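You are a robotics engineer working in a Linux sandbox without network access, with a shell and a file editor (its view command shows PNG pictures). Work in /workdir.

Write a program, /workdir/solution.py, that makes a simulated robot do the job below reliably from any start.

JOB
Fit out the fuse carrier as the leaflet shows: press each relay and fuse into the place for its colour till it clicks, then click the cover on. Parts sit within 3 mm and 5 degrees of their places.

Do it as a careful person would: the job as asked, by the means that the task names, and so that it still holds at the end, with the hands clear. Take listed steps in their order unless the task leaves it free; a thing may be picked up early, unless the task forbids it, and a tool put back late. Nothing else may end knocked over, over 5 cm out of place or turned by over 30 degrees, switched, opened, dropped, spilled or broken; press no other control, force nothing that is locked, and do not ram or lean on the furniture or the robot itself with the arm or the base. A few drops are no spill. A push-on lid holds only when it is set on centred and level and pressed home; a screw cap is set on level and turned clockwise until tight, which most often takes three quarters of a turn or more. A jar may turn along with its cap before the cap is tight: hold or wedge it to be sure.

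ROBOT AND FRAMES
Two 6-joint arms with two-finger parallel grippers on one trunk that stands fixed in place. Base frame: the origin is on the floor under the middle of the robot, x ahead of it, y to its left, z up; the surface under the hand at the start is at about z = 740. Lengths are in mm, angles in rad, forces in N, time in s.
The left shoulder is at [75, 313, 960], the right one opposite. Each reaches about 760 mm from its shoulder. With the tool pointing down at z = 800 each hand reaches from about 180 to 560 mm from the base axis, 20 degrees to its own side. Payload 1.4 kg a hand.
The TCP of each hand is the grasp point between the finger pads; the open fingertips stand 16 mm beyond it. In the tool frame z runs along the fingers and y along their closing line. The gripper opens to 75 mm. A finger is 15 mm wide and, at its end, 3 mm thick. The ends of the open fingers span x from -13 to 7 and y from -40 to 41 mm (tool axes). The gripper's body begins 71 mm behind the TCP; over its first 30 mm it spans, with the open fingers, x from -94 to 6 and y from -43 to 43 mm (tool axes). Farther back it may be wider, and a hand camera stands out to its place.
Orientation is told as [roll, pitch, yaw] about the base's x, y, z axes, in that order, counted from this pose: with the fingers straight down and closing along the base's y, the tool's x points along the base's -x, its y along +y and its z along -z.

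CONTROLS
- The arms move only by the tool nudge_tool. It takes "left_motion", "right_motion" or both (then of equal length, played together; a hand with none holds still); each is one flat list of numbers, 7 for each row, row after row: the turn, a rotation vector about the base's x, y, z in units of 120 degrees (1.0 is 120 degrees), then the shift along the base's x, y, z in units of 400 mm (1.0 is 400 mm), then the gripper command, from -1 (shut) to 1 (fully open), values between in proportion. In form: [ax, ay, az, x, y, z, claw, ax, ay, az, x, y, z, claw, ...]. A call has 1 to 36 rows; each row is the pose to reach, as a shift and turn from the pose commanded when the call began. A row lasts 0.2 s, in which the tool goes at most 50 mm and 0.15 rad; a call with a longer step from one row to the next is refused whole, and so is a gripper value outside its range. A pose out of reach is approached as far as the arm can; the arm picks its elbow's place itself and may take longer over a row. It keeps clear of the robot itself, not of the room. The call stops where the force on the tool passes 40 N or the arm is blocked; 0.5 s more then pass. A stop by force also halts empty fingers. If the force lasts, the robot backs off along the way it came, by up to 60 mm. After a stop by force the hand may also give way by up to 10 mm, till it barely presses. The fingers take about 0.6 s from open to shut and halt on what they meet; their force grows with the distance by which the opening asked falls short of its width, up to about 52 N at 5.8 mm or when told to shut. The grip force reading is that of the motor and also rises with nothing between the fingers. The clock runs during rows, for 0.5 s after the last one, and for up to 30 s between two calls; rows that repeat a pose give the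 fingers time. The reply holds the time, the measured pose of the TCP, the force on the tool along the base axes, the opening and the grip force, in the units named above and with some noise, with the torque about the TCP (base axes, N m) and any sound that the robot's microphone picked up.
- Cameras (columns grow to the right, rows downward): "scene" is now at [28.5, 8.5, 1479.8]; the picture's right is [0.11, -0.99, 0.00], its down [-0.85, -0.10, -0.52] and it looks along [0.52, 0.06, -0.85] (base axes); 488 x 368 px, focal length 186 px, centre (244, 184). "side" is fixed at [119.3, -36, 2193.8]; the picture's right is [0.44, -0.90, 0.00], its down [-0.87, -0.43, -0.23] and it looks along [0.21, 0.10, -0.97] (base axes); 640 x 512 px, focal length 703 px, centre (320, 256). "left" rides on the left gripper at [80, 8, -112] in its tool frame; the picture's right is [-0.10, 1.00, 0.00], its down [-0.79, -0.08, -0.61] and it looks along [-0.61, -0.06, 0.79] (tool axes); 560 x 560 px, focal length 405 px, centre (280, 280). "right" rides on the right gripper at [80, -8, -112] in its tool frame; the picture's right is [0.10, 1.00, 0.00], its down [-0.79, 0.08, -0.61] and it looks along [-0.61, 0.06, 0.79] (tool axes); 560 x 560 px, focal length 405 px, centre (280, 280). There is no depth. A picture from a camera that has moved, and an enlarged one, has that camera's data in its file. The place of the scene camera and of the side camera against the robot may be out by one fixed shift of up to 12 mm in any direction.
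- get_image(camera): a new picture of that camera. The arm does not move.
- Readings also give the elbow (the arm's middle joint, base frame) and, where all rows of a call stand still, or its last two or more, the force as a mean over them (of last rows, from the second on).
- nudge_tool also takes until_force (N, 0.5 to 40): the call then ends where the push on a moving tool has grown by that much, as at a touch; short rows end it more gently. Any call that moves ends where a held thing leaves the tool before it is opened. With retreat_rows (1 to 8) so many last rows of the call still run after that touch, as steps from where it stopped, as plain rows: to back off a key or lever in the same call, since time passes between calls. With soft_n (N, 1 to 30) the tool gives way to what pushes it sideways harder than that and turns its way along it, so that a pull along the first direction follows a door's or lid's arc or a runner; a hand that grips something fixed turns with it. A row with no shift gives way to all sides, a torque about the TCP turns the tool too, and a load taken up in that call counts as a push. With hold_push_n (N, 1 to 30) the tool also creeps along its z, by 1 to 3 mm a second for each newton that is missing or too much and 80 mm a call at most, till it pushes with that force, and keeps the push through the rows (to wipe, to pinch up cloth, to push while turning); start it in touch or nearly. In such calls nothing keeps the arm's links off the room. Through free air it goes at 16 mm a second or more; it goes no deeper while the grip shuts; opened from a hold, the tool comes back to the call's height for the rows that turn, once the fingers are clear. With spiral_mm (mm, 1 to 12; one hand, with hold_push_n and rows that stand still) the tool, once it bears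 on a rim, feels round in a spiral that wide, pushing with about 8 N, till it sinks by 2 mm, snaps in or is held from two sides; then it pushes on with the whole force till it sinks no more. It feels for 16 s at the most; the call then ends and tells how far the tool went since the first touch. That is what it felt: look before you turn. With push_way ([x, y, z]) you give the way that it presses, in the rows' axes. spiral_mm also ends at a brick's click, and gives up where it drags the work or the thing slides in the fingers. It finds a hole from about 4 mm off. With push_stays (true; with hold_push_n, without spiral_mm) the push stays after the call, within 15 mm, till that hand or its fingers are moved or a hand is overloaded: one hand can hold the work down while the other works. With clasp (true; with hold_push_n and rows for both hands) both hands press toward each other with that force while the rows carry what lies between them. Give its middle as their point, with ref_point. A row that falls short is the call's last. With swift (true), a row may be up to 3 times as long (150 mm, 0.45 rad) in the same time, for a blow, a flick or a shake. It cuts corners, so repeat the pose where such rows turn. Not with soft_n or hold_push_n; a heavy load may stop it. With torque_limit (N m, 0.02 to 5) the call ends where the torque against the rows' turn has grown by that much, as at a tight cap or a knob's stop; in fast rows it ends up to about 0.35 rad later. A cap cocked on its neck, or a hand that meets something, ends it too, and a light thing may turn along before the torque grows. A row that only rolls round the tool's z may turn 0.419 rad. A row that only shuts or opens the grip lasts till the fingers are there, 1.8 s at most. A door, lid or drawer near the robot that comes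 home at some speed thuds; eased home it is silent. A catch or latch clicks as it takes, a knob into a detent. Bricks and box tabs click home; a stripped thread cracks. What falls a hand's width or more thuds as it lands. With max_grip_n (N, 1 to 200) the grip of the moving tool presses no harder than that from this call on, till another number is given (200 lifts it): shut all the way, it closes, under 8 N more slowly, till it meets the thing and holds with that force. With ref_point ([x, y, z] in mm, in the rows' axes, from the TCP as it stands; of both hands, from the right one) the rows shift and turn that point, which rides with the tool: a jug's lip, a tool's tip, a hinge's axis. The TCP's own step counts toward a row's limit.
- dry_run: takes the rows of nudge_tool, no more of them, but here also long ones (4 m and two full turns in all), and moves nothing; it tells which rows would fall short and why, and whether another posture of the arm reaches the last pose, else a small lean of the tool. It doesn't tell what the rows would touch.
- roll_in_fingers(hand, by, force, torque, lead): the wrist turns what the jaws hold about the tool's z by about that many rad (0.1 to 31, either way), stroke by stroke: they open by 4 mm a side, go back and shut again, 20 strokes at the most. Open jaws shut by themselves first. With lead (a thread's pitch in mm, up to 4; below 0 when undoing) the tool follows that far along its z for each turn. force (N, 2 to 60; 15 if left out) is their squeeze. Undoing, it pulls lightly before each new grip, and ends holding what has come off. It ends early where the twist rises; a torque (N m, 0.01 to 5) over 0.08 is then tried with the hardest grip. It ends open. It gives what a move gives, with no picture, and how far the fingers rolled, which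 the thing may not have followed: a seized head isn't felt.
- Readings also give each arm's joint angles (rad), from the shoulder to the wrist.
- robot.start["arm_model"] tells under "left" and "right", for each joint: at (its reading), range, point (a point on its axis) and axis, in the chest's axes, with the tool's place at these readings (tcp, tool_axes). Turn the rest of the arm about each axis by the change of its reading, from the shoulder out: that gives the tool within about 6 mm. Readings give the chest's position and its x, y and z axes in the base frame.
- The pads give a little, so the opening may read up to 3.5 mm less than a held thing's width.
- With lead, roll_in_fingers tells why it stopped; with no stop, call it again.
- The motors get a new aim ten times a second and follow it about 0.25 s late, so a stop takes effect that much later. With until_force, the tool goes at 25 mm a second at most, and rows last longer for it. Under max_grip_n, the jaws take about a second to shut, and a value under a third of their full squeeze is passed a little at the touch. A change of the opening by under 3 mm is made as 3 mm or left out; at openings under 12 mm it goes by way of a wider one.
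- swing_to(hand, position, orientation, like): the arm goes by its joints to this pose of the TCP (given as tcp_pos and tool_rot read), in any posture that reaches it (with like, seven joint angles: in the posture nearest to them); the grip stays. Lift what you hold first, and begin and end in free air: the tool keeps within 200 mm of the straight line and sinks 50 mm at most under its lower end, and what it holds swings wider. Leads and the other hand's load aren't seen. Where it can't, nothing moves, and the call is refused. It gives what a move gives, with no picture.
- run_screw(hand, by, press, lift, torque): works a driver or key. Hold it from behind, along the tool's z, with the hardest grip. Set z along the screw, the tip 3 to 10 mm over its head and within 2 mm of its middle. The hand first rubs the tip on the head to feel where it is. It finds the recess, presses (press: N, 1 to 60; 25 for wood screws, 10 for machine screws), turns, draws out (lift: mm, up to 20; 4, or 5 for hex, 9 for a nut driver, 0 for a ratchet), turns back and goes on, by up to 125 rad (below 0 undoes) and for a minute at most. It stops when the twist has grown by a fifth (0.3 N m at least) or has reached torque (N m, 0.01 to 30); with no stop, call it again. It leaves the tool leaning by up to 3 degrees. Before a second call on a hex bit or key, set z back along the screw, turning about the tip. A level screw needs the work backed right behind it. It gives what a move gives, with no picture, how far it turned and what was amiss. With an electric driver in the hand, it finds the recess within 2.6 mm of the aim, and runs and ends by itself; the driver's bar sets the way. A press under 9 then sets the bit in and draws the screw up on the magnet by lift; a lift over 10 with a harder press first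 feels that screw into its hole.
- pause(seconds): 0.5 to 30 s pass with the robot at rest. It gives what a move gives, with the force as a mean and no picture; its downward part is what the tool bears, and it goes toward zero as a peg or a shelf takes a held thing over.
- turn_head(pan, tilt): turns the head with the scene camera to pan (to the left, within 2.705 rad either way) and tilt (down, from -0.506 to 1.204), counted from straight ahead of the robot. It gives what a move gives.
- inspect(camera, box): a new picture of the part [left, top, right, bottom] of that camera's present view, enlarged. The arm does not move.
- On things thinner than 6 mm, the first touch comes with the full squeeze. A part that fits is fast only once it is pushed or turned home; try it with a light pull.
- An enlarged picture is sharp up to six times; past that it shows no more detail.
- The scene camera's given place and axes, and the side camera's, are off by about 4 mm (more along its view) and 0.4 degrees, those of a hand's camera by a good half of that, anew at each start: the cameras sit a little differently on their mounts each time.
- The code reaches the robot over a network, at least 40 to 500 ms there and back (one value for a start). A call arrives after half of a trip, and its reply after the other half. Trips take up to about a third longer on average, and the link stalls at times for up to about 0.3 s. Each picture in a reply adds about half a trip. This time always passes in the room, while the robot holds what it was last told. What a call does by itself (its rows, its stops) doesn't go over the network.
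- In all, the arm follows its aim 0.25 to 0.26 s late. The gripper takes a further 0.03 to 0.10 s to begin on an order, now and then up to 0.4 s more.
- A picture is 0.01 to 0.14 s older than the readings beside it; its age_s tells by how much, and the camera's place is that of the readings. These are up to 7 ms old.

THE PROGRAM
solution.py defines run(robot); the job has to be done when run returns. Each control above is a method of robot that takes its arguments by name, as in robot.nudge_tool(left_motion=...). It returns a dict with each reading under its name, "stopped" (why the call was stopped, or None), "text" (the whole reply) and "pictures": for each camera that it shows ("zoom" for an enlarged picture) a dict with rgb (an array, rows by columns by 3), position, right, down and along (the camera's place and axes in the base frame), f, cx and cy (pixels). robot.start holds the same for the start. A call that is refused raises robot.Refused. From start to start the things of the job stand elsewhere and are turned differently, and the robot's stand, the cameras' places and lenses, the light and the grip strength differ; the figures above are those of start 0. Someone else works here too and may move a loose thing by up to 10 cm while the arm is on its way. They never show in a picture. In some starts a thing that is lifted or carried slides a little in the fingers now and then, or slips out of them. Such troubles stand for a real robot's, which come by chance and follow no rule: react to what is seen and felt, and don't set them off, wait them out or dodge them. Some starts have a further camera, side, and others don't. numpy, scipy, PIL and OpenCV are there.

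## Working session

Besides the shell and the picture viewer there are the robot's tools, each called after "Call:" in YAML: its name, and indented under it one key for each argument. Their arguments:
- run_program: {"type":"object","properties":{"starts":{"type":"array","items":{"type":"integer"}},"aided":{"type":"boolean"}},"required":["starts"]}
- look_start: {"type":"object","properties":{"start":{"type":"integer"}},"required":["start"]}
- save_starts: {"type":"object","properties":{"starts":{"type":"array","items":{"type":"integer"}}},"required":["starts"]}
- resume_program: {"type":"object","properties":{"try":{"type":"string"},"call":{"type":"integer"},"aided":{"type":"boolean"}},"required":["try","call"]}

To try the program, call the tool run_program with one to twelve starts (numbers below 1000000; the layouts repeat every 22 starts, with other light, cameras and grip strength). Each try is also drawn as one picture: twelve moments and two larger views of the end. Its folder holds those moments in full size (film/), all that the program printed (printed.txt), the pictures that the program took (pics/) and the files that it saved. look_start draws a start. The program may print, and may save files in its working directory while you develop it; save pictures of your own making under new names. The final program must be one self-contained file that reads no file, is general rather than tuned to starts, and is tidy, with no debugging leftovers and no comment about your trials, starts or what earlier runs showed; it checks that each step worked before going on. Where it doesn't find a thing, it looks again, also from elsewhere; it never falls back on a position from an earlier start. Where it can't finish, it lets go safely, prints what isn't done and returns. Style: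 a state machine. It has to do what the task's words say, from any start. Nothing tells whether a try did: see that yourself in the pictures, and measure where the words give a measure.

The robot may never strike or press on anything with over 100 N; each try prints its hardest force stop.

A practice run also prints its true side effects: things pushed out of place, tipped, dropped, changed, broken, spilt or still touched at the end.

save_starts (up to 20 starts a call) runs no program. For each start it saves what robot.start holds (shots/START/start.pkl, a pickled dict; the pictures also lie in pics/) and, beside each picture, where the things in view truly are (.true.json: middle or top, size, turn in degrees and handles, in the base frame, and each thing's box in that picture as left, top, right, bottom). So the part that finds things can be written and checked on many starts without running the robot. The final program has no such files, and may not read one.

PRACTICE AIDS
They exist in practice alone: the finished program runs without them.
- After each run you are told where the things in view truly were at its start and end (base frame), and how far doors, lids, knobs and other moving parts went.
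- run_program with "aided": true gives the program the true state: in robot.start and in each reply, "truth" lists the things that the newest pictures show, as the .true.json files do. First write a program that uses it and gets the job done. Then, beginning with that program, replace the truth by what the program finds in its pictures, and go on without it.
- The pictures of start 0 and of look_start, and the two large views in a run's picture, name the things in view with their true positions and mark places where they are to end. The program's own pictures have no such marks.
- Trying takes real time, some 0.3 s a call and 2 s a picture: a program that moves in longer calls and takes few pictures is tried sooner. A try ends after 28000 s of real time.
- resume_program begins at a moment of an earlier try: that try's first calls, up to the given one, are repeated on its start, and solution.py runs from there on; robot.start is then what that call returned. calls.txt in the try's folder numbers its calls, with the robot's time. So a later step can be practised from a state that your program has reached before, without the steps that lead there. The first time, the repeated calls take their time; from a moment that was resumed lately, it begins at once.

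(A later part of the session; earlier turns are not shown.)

```bash
cd /workdir && wc -l src/*.py && cat src/l_job.py
```

```text
   174 src/a_geometry.py
    68 src/b_kinematics.py
   142 src/c_vision.py
   139 src/d_carrier.py
    71 src/e_shapes.py
   176 src/f_sight.py
    53 src/g_hand.py
   284 src/h_robot.py
    62 src/i_calibration.py
   238 src/j_scene.py
   339 src/k_planner.py
   604 src/l_job.py
  2350 total
# ------------------------------------------------------------------ the job

class State(Enum):
    FIND_CARRIER = auto()
    CALIBRATE = auto()
    READ_LEAFLET = auto()
    CHOOSE = auto()
    SEARCH = auto()
    APPROACH = auto()
    DRAG = auto()
    GRASP = auto()
    DECIDE = auto()
    HAND_OVER = auto()
    PUT_DOWN = auto()
    SET_IN = auto()
    PRESS = auto()
    CHECK = auto()
    PRESS_AGAIN = auto()
    RECOVER = auto()
    FINISH = auto()
    END = auto()


PARKED = np.array([1.2, -0.3, 1.9, 1.3, 0.0, 0.0])   # the left arm's joints; the right arm mirrors them
HEAD_POSES = [(0.0, 1.0), (0.45, 0.95), (-0.45, 0.95), (0.0, 0.75)]
# Where a part is set down, in turn: along the camera's line of sight, in which its place is least sure, and across it.
PROBES = vectors((0, 0, 1.6, -1.6, 3, -3, 0, 0), (0, 0, 0, 0, 0, 0, 1.5, -1.5))
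PUSHES = (22.0, 32.0, 42.0)   # N
MOST_SETBACKS, MOST_STATES = 14, 1200   # for one socket, and for the whole job


class Job:
    """The state machine. Each state is the method of the same name, which returns the next state."""

    def __init__(self, robot):
        self.rig = Rig(robot)
        self.scene = self.planner = None
        self.state = State.FIND_CARRIER
        self.head_turns = 0
        self.calibrated = False
        self.socket = None   # the place that is being filled
        self.thing = None    # the thing for it
        self.reach = None    # the hand's next planned pose on it
        self.seen = None     # the thing's pose as that hand's camera saw it
        self.early_setbacks = 0

    def run(self):
        for _ in range(MOST_STATES):
            trace("STATE", self.state.name, self.socket and self.socket.name)
            try:
                self.state = getattr(self, self.state.name.lower())()
            except Setback as setback:
                trace("SETBACK", setback)
                self.state = State.END if self.state is State.FINISH else State.RECOVER
            if self.state is State.END:
                break
        self.report()

    def report(self):
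        if not (self.scene and self.scene.sockets):
            print("Not done: the carrier or the leaflet could not be made out, so nothing is fitted.")
        elif undone := [socket.name for socket in self.scene.sockets if not socket.home]:
            print("Not done:", ", ".join(undone))
        else:
            print("Done: all relays and fuses and the cover are home.")

    # Moving and looking

    @property
    def holder(self):
        return next((arm for arm in self.rig.arms if arm.part), None)

    def travel(self, arm, joints):
        if stopped := self.rig.follow(arm, self.planner.path(arm, joints) if self.planner else [joints]):
            raise Setback(stopped)
        if arm.adrift:
            self.rig.anchor(arm)

    def glide(self, arm, tool, **options):
        if stopped := self.rig.glide(arm, tool, **options):
            raise Setback(stopped)

    def step_aside(self, arm, move):
        """Shift the tool if there is room for it there; tells whether that worked."""
        tool = shift(move) @ arm.tool
        joints = np.array([arm.joints, arm.joints_for(tool)])
        before, after = self.planner.room(arm, joints, arm.width, self.scene.obstacles())
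        return joint_room(joints[1]) > -0.03 and after > min(before, 0) and not self.rig.glide(arm, tool)

    def park(self, arm):
        joints = PARKED * (np.sign(arm.base[1]), 1, 1, 1, 1, 1)
        if np.abs(arm.joints - joints).max() > 0.06:
            self.travel(arm, joints)

    def let_go(self, arm, gap=5.0):
        self.rig.set_opening(arm, min(arm.spread + 2 * gap, FULL_OPENING))
        arm.part = arm.hold = None

    def blockers(self, camera):
        """The robot's own bulk, as far as it may hide things from a camera."""
        margin = 4.0 if self.calibrated else 30.0
        solids = [TRUNK[0].grown(margin)]
        for arm in self.rig.arms:
            solids += [s.grown(1.0) for s in arm.solids()[:5]] if arm.name == camera else [s.grown(margin) for s in arm.solids()]
        return solids

    def look_at(self, camera, shape, frame, border):
        return self.rig.look(camera, (place(frame, shape.corners)[:, None] + border * COMPASS).reshape(-1, 3))

    def turn_head(self):
        self.rig.turn_head(*HEAD_POSES[self.head_turns % len(HEAD_POSES)])
        self.head_turns += 1

    def survey(self):
        for arm in self.rig.arms:
            self.park(arm)
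        self.scene.overview = self.rig.panorama(np.vstack([WORK_AREA, (950, 0, TABLE_HEIGHT + 270)]), zoom=4)
        self.scene.update(self.scene.overview, self.blockers("scene"))

    def align_head(self):
        """Correct the head camera's pose so that it sees the carrier where it is known to be."""
        carrier = self.scene.carrier
        view = self.rig.look("scene", place(carrier, corners((-170, 170), (-100, 100), 0)))
        seated = [s.shape.body.at(carrier @ s.seat) for s in self.scene.sockets if s.filled]
        seen = fit_carrier(view, match_carrier(view, carrier, 30), spread_of(20, 0.01), seated)
        if seen is None:
            raise Setback("the head camera doesn't make out the carrier")
        self.rig.head_error = self.rig.head_error @ inverse(view.frame) @ carrier @ inverse(seen) @ view.frame

    def sight_carrier(self, arm):
        """The carrier's pose as this hand's camera sees it now, or None."""
        view = self.rig.look(arm.name)
        blockers = self.blockers(arm.name) + self.scene.solids(opaque=True)[len(CARRIER_SOLIDS):]
        blockers += [piece.at(arm.tool @ arm.hold) for piece in arm.part.shape.opaque] if arm.part else []
        spread = spread_of(4, 0.01)
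        seen = fit_carrier(view, self.scene.carrier, spread, blockers)
        if seen is None:
            seen = fit_carrier(view, match_carrier(view, self.scene.carrier, 12), spread, blockers)
        return seen

    def sight_seat(self, arm):
        """Measure the held part and its seat against each other; gives the seat's pose, or None."""
        self.check_hold(arm)
        carrier = self.sight_carrier(arm)
        if self.socket.shape is COVER:   # only the head sees the whole of it
            carrier = self.scene.carrier if carrier is None else carrier
            frame = arm.tool @ arm.hold
            view = self.look_at("scene", COVER, frame, 15)
            view.frame = carrier @ inverse(self.scene.carrier) @ view.frame
            patch = Patch(view, place(frame, COVER.middle), COVER.radius + 15, "dark", self.blockers("scene"), 330)
            fit = best_of(patch.refine(COVER, frame @ shift(start), spread_of((3, 3, 0.01), (1e-4, 1e-4, 0.02)), 3)
                          for start in corners((0, -3, 3), (0, -3, 3), 0))
            trace("  head sees cover", fit.support, fit.shown, offset_between(frame, fit.frame) / [1, 1, 1, DEG, DEG, DEG], to_twist(inverse(carrier) @ fit.frame))
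            if fit.support > 0.4:
                arm.hold = inverse(arm.tool) @ fit.frame
        return None if carrier is None else carrier @ self.reach.frame

    def sight_socket(self):
        """The fits of the part in the socket, first in the hand's camera and then in the head's."""
        arm, socket, scene = self.reach.arm, self.socket, self.scene
        shape, seat = socket.shape, scene.carrier @ socket.seat
        for camera in (arm.name, "scene")[shape is COVER:]:
            if camera == "scene":
                self.park(arm)
            carrier = scene.carrier if camera == "scene" else self.sight_carrier(arm)
            if carrier is not None:
                view = self.look_at(camera, shape, carrier @ socket.seat, 14)
                view.frame = scene.carrier @ inverse(carrier) @ view.frame
                others = [] if shape is COVER else scene.solids(socket, opaque=True)[len(CARRIER_SOLIDS):]
                patch = Patch(view, place(seat, shape.middle), shape.radius + 14, socket.colour, self.blockers(camera) + others, 250)
                spread = spread_of((0.05, 0.05, 3), 0.03) if camera == "scene" else spread_of((0.5, 0.5, 3), 0.04)
                yield best_of(patch.refine(shape, raised(seat, height), spread, 2.0) for height in (0, 3, 6, 9))

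    def check_grip(self, arm):
        if not -5.0 < arm.width - arm.spread < 2.5:
            arm.part = arm.hold = None
            raise Setback(f"the fingers are {arm.width:.0f} mm apart, so they don't hold the part")

    def check_hold(self, arm):
        """See that the hand still holds its part, and measure how it sits in the fingers."""
        self.check_grip(arm)
        shape = arm.part.shape
        view = self.look_at(arm.name, shape, arm.tool @ arm.hold, 8)
        tool, blockers = arm.tool, self.blockers(arm.name)
        patch = Patch(view, place(tool @ arm.hold, shape.middle), shape.radius + 8, arm.part.colour, blockers, 220)

        def best_fit(angles, depth, tilt):
            x, z, angle = grid((-3, 0, 3), (-3, 0, 3, 6), np.radians(angles))
            starts = tool @ shift(vectors(x, 0, z + 8)) @ turn(1, angle) @ shift(-8 * EZ) @ arm.hold
            starts = sorted(starts, key=lambda start: -patch.judge(shape, start, 1.0).score)[:2 + len(angles)]
            spread = spread_of((3, 0.5, 0.02 if shape is COVER else depth), (0.008, tilt, 0.008), tool @ TOWARD_FINGERTIPS)
            return best_of(patch.refine(shape, start, spread, 2.0) for start in [tool @ arm.hold] + starts)

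        fit = best_fit([0], 0.5, 0.001)
        if fit.support < 0.7:   # a turn between the pads is hard to see, so it takes clear evidence
            turned = best_fit([-20, -10, 0, 10, 20], 3, 0.05)
            fit = turned if turned.support > 0.45 and turned.score > fit.score + 0.15 * abs(fit.score) + 3 else fit
        trace("  hold", arm.name, arm.width, fit.support, fit.fill, fit.shown, offset_between(arm.hold, inverse(tool) @ fit.frame) / [1, 1, 1, DEG, DEG, DEG])
        if fit.support < 0.3:
            raise Setback("the held part isn't made out")
        arm.hold = inverse(tool) @ fit.frame

    def close_on(self, arm, thing, frame):
        """Shut the fingers on a thing at this pose, which centres and squares it between them."""
        hold = inverse(arm.tool) @ frame
        self.rig.set_opening(arm, 0.0)
        face = hold[:3, np.abs(hold[1, :3]).argmax()]
        middle = place(hold, thing.shape.middle)
        square = from_twist(np.r_[0, 0, 0, np.cross(face * np.sign(face[1]), EY)])
        arm.part, arm.hold = thing, shift(middle * (1, 0, 1)) @ square @ shift(-middle) @ hold
        self.check_grip(arm)

    def settle(self, arm, tool, tolerance, axis, tries=4):
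        """Glide to a pose till the tool is within a tolerance of it, across an axis."""
        lead = np.zeros(3)
        for attempt in range(tries):
            self.glide(arm, shift(lead) @ tool)
            miss = place(arm.tool, FINGERTIP) - place(tool, FINGERTIP)
            trace("  settle", miss)
            if length(np.cross(miss, axis)) < tolerance and abs(miss @ axis) < 2.5 * tolerance:
                break
            lead -= 0.5 * np.clip(miss, -3, 3) * (attempt > 0)

    def push_home(self, arm, tool, point):
        """Push straight down, harder each time, till the part clicks."""
        clicks = self.rig.clicks
        for force in PUSHES:
            stopped = self.rig.push(arm, tool, point, force)
            trace("  push", force, self.rig.clicks - clicks, offset_between(tool, arm.tool) / [1, 1, 1, DEG, DEG, DEG], arm.force)
            if self.rig.clicks > clicks or stopped or (arm.tool - tool)[2, 3] > 7:
                break
        self.socket.clicked |= self.rig.clicks > clicks

    # The states

    def find_carrier(self):
        rig = self.rig
        for arm in rig.arms:
            self.park(arm)
        self.turn_head()
        rig.balance_on_table([rig.picture("scene")], TABLE_HEIGHT, [])
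        for guess in carrier_guesses(rig.look("scene", corners((250, 800), (-480, 480), TABLE_HEIGHT)), TABLE_HEIGHT):
            view = rig.look("scene", place(guess, corners((-175, 175), (-105, 105), 0)))
            for half_turn in HALF_TURNS:
                seen = fit_carrier(view, match_carrier(view, guess @ half_turn, 40), spread_of(20, 0.02), rough=True)
                if seen is not None:
                    self.scene = Scene(shift((*seen[:2, 3], TABLE_HEIGHT + CARRIER_HEIGHT)) @ turn(2, heading(seen[:3, 0])))
                    self.planner = Planner(rig, self.scene)
                    self.align_head()
                    self.survey()
                    return State.CALIBRATE
        raise Setback("the carrier isn't in sight")

    def calibrate(self):
        rig, scene = self.rig, self.scene
        calibration = Calibration(rig.arms, scene.carrier)
        for arm in rig.arms:
            rig.set_opening(arm, FULL_OPENING)
            views, postures, sightings = [], [], calibration.sightings[arm.name]

            def liking(joints, sights):
                if len(sightings) < 2:
                    return -3 * sights[:, 2] - abs(joints[:, 5] - (0.7, -0.7, 0.0)[len(views) % 3])
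                return cdist(joints * (1, 1, 1, 1, 1.5, 0.7), np.array(postures) * (1, 1, 1, 1, 1.5, 0.7)).min(1) - 1.5 * sights[:, 2]

            while len(sightings) < 12:
                joints = self.planner.vantage(arm, calibration.carrier[:3, 3], (300, 380) if len(sightings) < 2 else (190, 300), liking)
                if joints is None or len(views) > 24:
                    raise Setback("too few views of the carrier")
                self.travel(arm, joints)
                view = rig.look(arm.name)
                views.append(view)
                postures.append(joints)
                rough = len(sightings) < 3
                guess = match_carrier(view, calibration.carrier, 60 if rough else 20)
                seen = fit_carrier(view, guess, spread_of(30, 0.2), rough=rough)
                if seen is not None:
                    calibration.add(arm, view, seen)
            tips = find_fingertips([view.rgb for view in views], views[0], arm.drawn_mount, arm.width)
            if tips is not None:
                trace("tips", place(arm.drawn_mount, tips), place(arm.mount, tips))
                calibration.fingertips[arm.name] = tips
            rig.balance_on_table(views[3:], scene.table, scene.solids())
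            self.park(arm)
        calibration.solve()
        trace("calibrated", calibration.carrier[:3, 3], [(a.errors[0] / DEG, a.errors[3, :3]) for a in rig.arms])
        self.calibration = calibration  # DEV
        scene.carrier_moved(calibration.carrier)
        self.align_head()
        self.calibrated = True
        return State.READ_LEAFLET
< truncated lines 306-334 >
...ing = min(things, key=lambda t: min(self.planner.pick(t, steps)[1], 9) + t.setbacks - 4 * t.support)
        return State.APPROACH

    def search(self):
        """Look with the hands' cameras where the head can't see."""
        scene, socket = self.scene, self.socket
        spots = list(place(scene.carrier, [(-90, 85, -35), (90, 85, -35), (0, 0, 0), (-170, 0, -35), (170, 0, -35)]))
        spots += [thing.middle + 40 * EX for thing in scene.things if thing.shape in RACKS + [COVER]]
        spots += list(corners((220, 420, 620), (-550, -200, 200, 550), scene.table))
        for spot in spots:
            arm = min(self.rig.arms, key=lambda a: length(spot - a.base))
            self.park(self.rig.other(arm))
            joints = self.planner.vantage(arm, spot, (240, 380), lambda _, sights: -4 * sights[:, 2])
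            if joints is not None:
                self.travel(arm, joints)
                scene.review(self.rig.look(arm.name), socket.colour, self.blockers(arm.name))
                if things := scene.all_of(socket.shape, socket.colour):
                    self.thing = things[0]
                    return State.APPROACH
        raise Setback(f"no {socket.colour} {socket.shape.name} is to be seen")

    def approach(self):
        """Bring a hand up to the thing and look at it from there, till plan and sight agree."""
        thing, scene, planner = self.thing, self.scene, self.planner
        steps = planner.steps_to_go(self.socket)
        for leeway in (7, 11, 15, 19):
            reach = planner.pick(thing, steps)[0]
            if reach is None or thing.setbacks >= 3:
                reach = planner.drag(thing, steps) or reach
            if reach is None:
                raise Setback("the thing is out of reach")
            self.reach = reach
            arm, tool = reach.arm, thing.frame @ reach.grip
            trace("  reach", arm.name, thing.colour, thing.middle, reach.opening, Grips(thing.shape, reach.grip[None]).angle / DEG)
            self.park(self.rig.other(arm))
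            arm.opening = reach.opening
            self.travel(arm, arm.joints_for(backed(tool)))
            view = self.look_at(arm.name, thing.shape, thing.frame, 22)
            fit = scene.examine(view, thing, self.blockers(arm.name))
            if fit is None:
                scene.things.remove(thing)
                scene.refuted.append(thing)
                scene.dismissed.clear()
                raise Setback("the thing isn't where it was")
            self.seen = min(fit.frame @ HALF_TURNS, key=lambda frame: length(offset_between(thing.frame, frame)[3:]))
            change = offset_between(tool, self.seen @ reach.grip)
            trace("  seen", fit.support, fit.fill, fit.shown, change / [1, 1, 1, DEG, DEG, DEG], place(self.seen, thing.shape.corners)[:, 2].min() - scene.table)
            thing.frame = scene.settled(thing.shape, self.seen, view)
            near = length(change[:3]) < leeway and length(change[3:]) < (5 + leeway / 2) * DEG
            if near and joint_room(arm.joints_for(self.seen @ reach.grip)) > -0.06:
                return State.GRASP if reach.opening else State.DRAG
        raise Setback("the thing's pose stays unclear")

    def drag(self):
        arm, thing = self.reach.arm, self.thing
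        start = self.seen @ self.reach.grip
        move = (self.reach.frame - thing.frame)[:3, 3] * (1, 1, 0)
        self.settle(arm, backed(start, 12), 1.5, start[:3, 2])
        self.glide(arm, raised(start, -1))
        self.glide(arm, raised(shift(move) @ start, -1), pace=5.0, force=self.reach.force)
        thing.frame = shift((arm.tool - start)[:3, 3] * (1, 1, 0)) @ thing.frame
        self.glide(arm, raised(backed(arm.tool, 15), 20))
        thing.setbacks = 0
        self.socket.setbacks += 0.5
        return State.CHOOSE

    def grasp(self):
        arm, thing = self.reach.arm, self.thing
        tool = self.seen @ self.reach.grip
        self.settle(arm, backed(tool, 12 if thing.shape is FUSE else 20), 1.2, tool[:3, 2])
        self.glide(arm, tool)
        for _ in range(2):
            if (tool - arm.tool)[:3, 3] @ tool[:3, 2] > 1.2:
                self.glide(arm, backed(tool, -1.0))
        trace("  at grasp", offset_between(tool, arm.tool) / [1, 1, 1, DEG, DEG, DEG], arm.force)
        self.close_on(arm, thing, self.seen)
        self.scene.things.remove(thing)
        self.glide(arm, raised(backed(arm.tool, 5), 30))
        return State.DECIDE

    def decide(self):
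        """With a thing in the hand: seat it, pass it to the other hand, or lay it down for a better grip."""
        arm, planner, socket = self.holder, self.planner, self.socket
        self.check_hold(arm)
        held, grips = Grips(socket.shape, inverse(arm.hold)[None]), GRIPS[socket.shape]
        (cost,), (seat,) = planner.seatings(arm, held, socket)
        trace("  held", held.axis, held.angle / DEG, held.bite, place(held.tools[0], FINGERTIP), cost)
        if np.isfinite(cost):
            self.reach = Reach(arm, held.tools[0], 0.0, seat)
            return State.SET_IN
        if held.from_side[0] and socket.shape is not COVER:
            own, wanted = (planner.seatings(a, grips, socket)[0] for a in (arm, self.rig.other(arm)))
            if np.isinf(np.minimum(own, wanted)[grips.axis != held.axis[0]]).all():
                wanted = np.where(abs(grips.angle + 0.15) < 0.3, 1 - grips.bite, np.inf)   # to stand it on the table
            self.reach = planner.handover(arm, wanted)
            if self.reach:
                return State.HAND_OVER
        return State.PUT_DOWN

    def hand_over(self):
        giver, reach = self.holder, self.reach
        taker, part = reach.arm, giver.part
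        self.park(taker)
        self.travel(giver, giver.joints_for(reach.frame @ inverse(giver.hold)))
        taker.opening = reach.opening
        self.travel(taker, taker.joints_for(backed(reach.frame @ reach.grip)))
        planned = giver.hold
        self.check_hold(giver)
        slide = offset_between(planned, giver.hold)
        if length(slide[:3]) > 4 or length(slide[3:]) > 8 * DEG:
            raise Setback("the part has slid in the fingers")
        frame = giver.tool @ giver.hold
        for distance in (19, 0):
            view = self.look_at(taker.name, part.shape, frame, 12)
            patch = Patch(view, place(frame, part.shape.middle), part.shape.radius + 12, part.colour, self.blockers(taker.name))
            spread = spread_of(3, (0.003, 0.003, 0.015), view.frame)
            fit = best_of([patch.refine(part.shape, frame, spread, 4), patch.search(part.shape, [frame], spread, level=False)])
            trace("  taker sees", fit.support, fit.fill, fit.shown, offset_between(frame, fit.frame) / [1, 1, 1, DEG, DEG, DEG])
            if fit.support < 0.35 or length((fit.frame - frame)[:3, 3]) > 12:
                raise Setback("the taking hand doesn't make out the part")
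            frame = fit.frame
            tool = frame @ reach.grip
            self.settle(taker, backed(tool, distance), 1.2, tool[:3, 2], 3)
        self.close_on(taker, part, frame)
        self.let_go(giver)
        for arm, way in ((giver, -giver.tool[:3, 2]), (giver, -frame[:3, 2]), (taker, frame[:3, 2]), (taker, giver.tool[:3, 2])):
            if self.step_aside(arm, 45 * way):
                break
        self.park(giver)
        return State.DECIDE

    def put_down(self):
        arm = self.holder
        thing = self.thing = arm.part
        frame = self.planner.put_down(arm, self.planner.steps_to_go(self.socket))
        self.park(self.rig.other(arm))
        self.travel(arm, arm.joints_for(raised(frame @ inverse(arm.hold), STANDOFF)))
        self.glide(arm, raised(frame @ inverse(arm.hold), 10))
        self.glide(arm, raised(frame @ inverse(arm.hold), -3), pace=3.0)
        trace("  laid", offset_between(frame, arm.tool @ arm.hold) / [1, 1, 1, DEG, DEG, DEG], frame[:3, 3])
        thing.frame, thing.setbacks = frame, 0
        self.let_go(arm, 6.0)
        self.scene.things.append(thing)
        self.glide(arm, backed(arm.tool))
        self.socket.setbacks += 0.5
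        return State.APPROACH

    def set_in(self):
        """Bring the part over its place by sight and lower it till its blades or rim are in."""
        arm, socket = self.holder, self.socket
        entry, hover = socket.depth(socket.seat), 9 if socket.shape is COVER else 4
        self.park(self.rig.other(arm))
        tool = self.scene.carrier @ self.reach.frame @ inverse(arm.hold)
        self.travel(arm, arm.joints_for(raised(tool, entry + 28 + 2 * hover)))
        lead = np.zeros(3)
        for _ in range(6):
            for height in (6, 40, 80):
                self.glide(arm, raised(tool, entry + hover + height))
                if (seat := self.sight_seat(arm)) is not None:
                    break
            else:
                raise Setback("the hand's camera doesn't make out the carrier")
            sight = turn(2, heading(seat[:3, 3] - (arm.tool @ arm.mount)[:3, 3]))
            self.seen = shift(place(sight, PROBES[socket.landings % len(PROBES)])) @ seat
            socket.landings += 1
            tool = self.seen @ inverse(arm.hold)
            self.settle(arm, raised(tool, entry + hover), 1.0, EZ, 3)
            clicks = self.rig.clicks
            self.glide(arm, raised(shift(lead) @ tool, entry - 2.5), pace=1.5)
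            miss = (arm.tool @ arm.hold - self.seen)[:3, 3]
            trace("  landed", entry - miss[2], miss, arm.force)
            lead = np.clip(lead - 0.4 * miss * (1, 1, 0), -1.5, 1.5)
            for force, least in ((6.0, -3.0), (10.0, 0.2 * entry)):
                if length(miss[:2]) > 2.5 or entry - miss[2] < least:
                    break
                self.rig.push(arm, raised(tool, 0.4 * entry), self.seen[:3, 3], force)
                miss = (arm.tool @ arm.hold - self.seen)[:3, 3]
                trace("  borne", entry - miss[2], miss, arm.force)
                socket.clicked = self.rig.clicks > clicks
                if socket.clicked or miss[2] < 0.58 * entry:
                    return State.PRESS
        raise Setback("the part doesn't go in")

    def press(self):
        """Press the part home and let go; one that neither clicks nor stands in its place is lifted off again."""
        arm, socket = self.holder, self.socket
        self.push_home(arm, self.seen @ inverse(arm.hold), self.seen[:3, 3])
        if not socket.clicked and (seat := self.sight_seat(arm)) is not None:
            depth = socket.depth(socket.seat @ inverse(seat) @ arm.tool @ arm.hold)
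            trace("  no click", depth)
            if depth < 2:
                raise Setback("the part has caught beside its place")
        self.let_go(arm, 4.0)
        socket.filled, socket.presses = True, 0
        self.glide(arm, backed(arm.tool))
        return State.CHECK

    def check(self):
        """See how the part sits in its place: with the hand's camera and, if that leaves a doubt, with the head's."""
        socket, scene = self.socket, self.scene
        seat, fits = scene.carrier @ socket.seat, []
        for fit in self.sight_socket():
            miss = offset_between(seat, fit.frame)
            trace("  sits", socket.name, socket.clicked, fit.support, fit.fill, fit.shown, miss / [1, 1, 1, DEG, DEG, DEG])
            if fit.fill > 0.4 and (fit.support > 0.35 or socket.clicked):
                fits.append(fit)
                sunk = socket.depth(inverse(scene.carrier) @ fit.frame) > socket.depth(socket.seat) - 2
                socket.home = sunk and length(miss[:2]) < 2 and length(miss[3:]) < 4 * DEG and (socket.clicked or socket.presses > 1)
                if socket.home:
                    for arm in self.rig.arms:
                        arm.troubles.clear()
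                    return State.CHOOSE
        if not fits:
            socket.filled = False
            raise Setback("the part isn't in its place")
        self.seen = max(fits, key=lambda fit: fit.support).frame
        if socket.presses < 3:
            return State.PRESS_AGAIN
        socket.filled = False
        self.thing = Thing(socket.shape, socket.colour, self.seen)
        scene.things.append(self.thing)
        return State.APPROACH

    def press_again(self):
        """Press a part that stands in its place, but not home, with the shut fingertips."""
        socket = self.socket
        socket.presses += 1
        socket.setbacks += 1
        if socket.setbacks > MOST_SETBACKS:
            return State.FINISH
        thing = Thing(socket.shape, socket.colour, self.seen)
        self.reach = reach = self.planner.touch(thing, [self.seen], self.scene.obstacles(socket))
        if reach is None:
            raise Setback("the part's top is out of reach")
        arm, tool = reach.arm, self.seen @ reach.grip
        self.park(self.rig.other(arm))
        arm.opening = 0.0
        self.travel(arm, arm.joints_for(raised(tool, STANDOFF)))
        self.settle(arm, raised(tool, 9), 1.0, EZ)
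        self.glide(arm, raised(tool, -2), pace=2.0)
        self.push_home(arm, tool, thing.middle)
        self.glide(arm, raised(tool, 20))
        self.rig.set_opening(arm, 50.0)
        return State.CHECK

    def recover(self):
        """After a setback: get the hands clear, and go on from what is then found."""
        if self.socket:
            self.socket.setbacks += 1
        else:
            self.early_setbacks += 1
        if self.thing:
            self.thing.setbacks += 1
        if (self.socket.setbacks if self.socket else 3 * self.early_setbacks) > MOST_SETBACKS:
            return State.FINISH
        if not self.calibrated:
            return State.FIND_CARRIER
        for arm in self.rig.arms:
            if arm.part and (self.rig.other(arm).part or arm.width < arm.spread - 5):
                self.let_go(arm)
            arm.troubles.append(arm.joints)
            obstacles = self.scene.obstacles() + ([] if arm.part else self.rig.other(arm).solids())
            if self.planner.room(arm, arm.joints, arm.width, obstacles, load_skin(arm)) < (10 if arm.part else 25):
                back, inward = -arm.tool[:3, 2], unit((arm.base - arm.tool[:3, 3]) * (1, 1, 0))
                if not arm.part:
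                    self.rig.set_opening(arm, min(max(arm.opening, arm.width + 8), FULL_OPENING))
                for way in (EZ if arm.part else back, unit(back + EZ), unit(back + inward)):
                    if self.step_aside(arm, STANDOFF * way):
                        break
        if self.holder:
            return State.DECIDE if self.thing.setbacks % 3 else State.PUT_DOWN
        if self.socket and self.socket.filled and not self.socket.home:
            return State.CHECK
        return State.CHOOSE if self.scene.sockets else State.READ_LEAFLET

    def finish(self):
        if self.holder:
            self.put_down()
        for arm in self.rig.arms:
            self.park(arm)
        return State.END


def run(robot):
    Job(robot).run()
```

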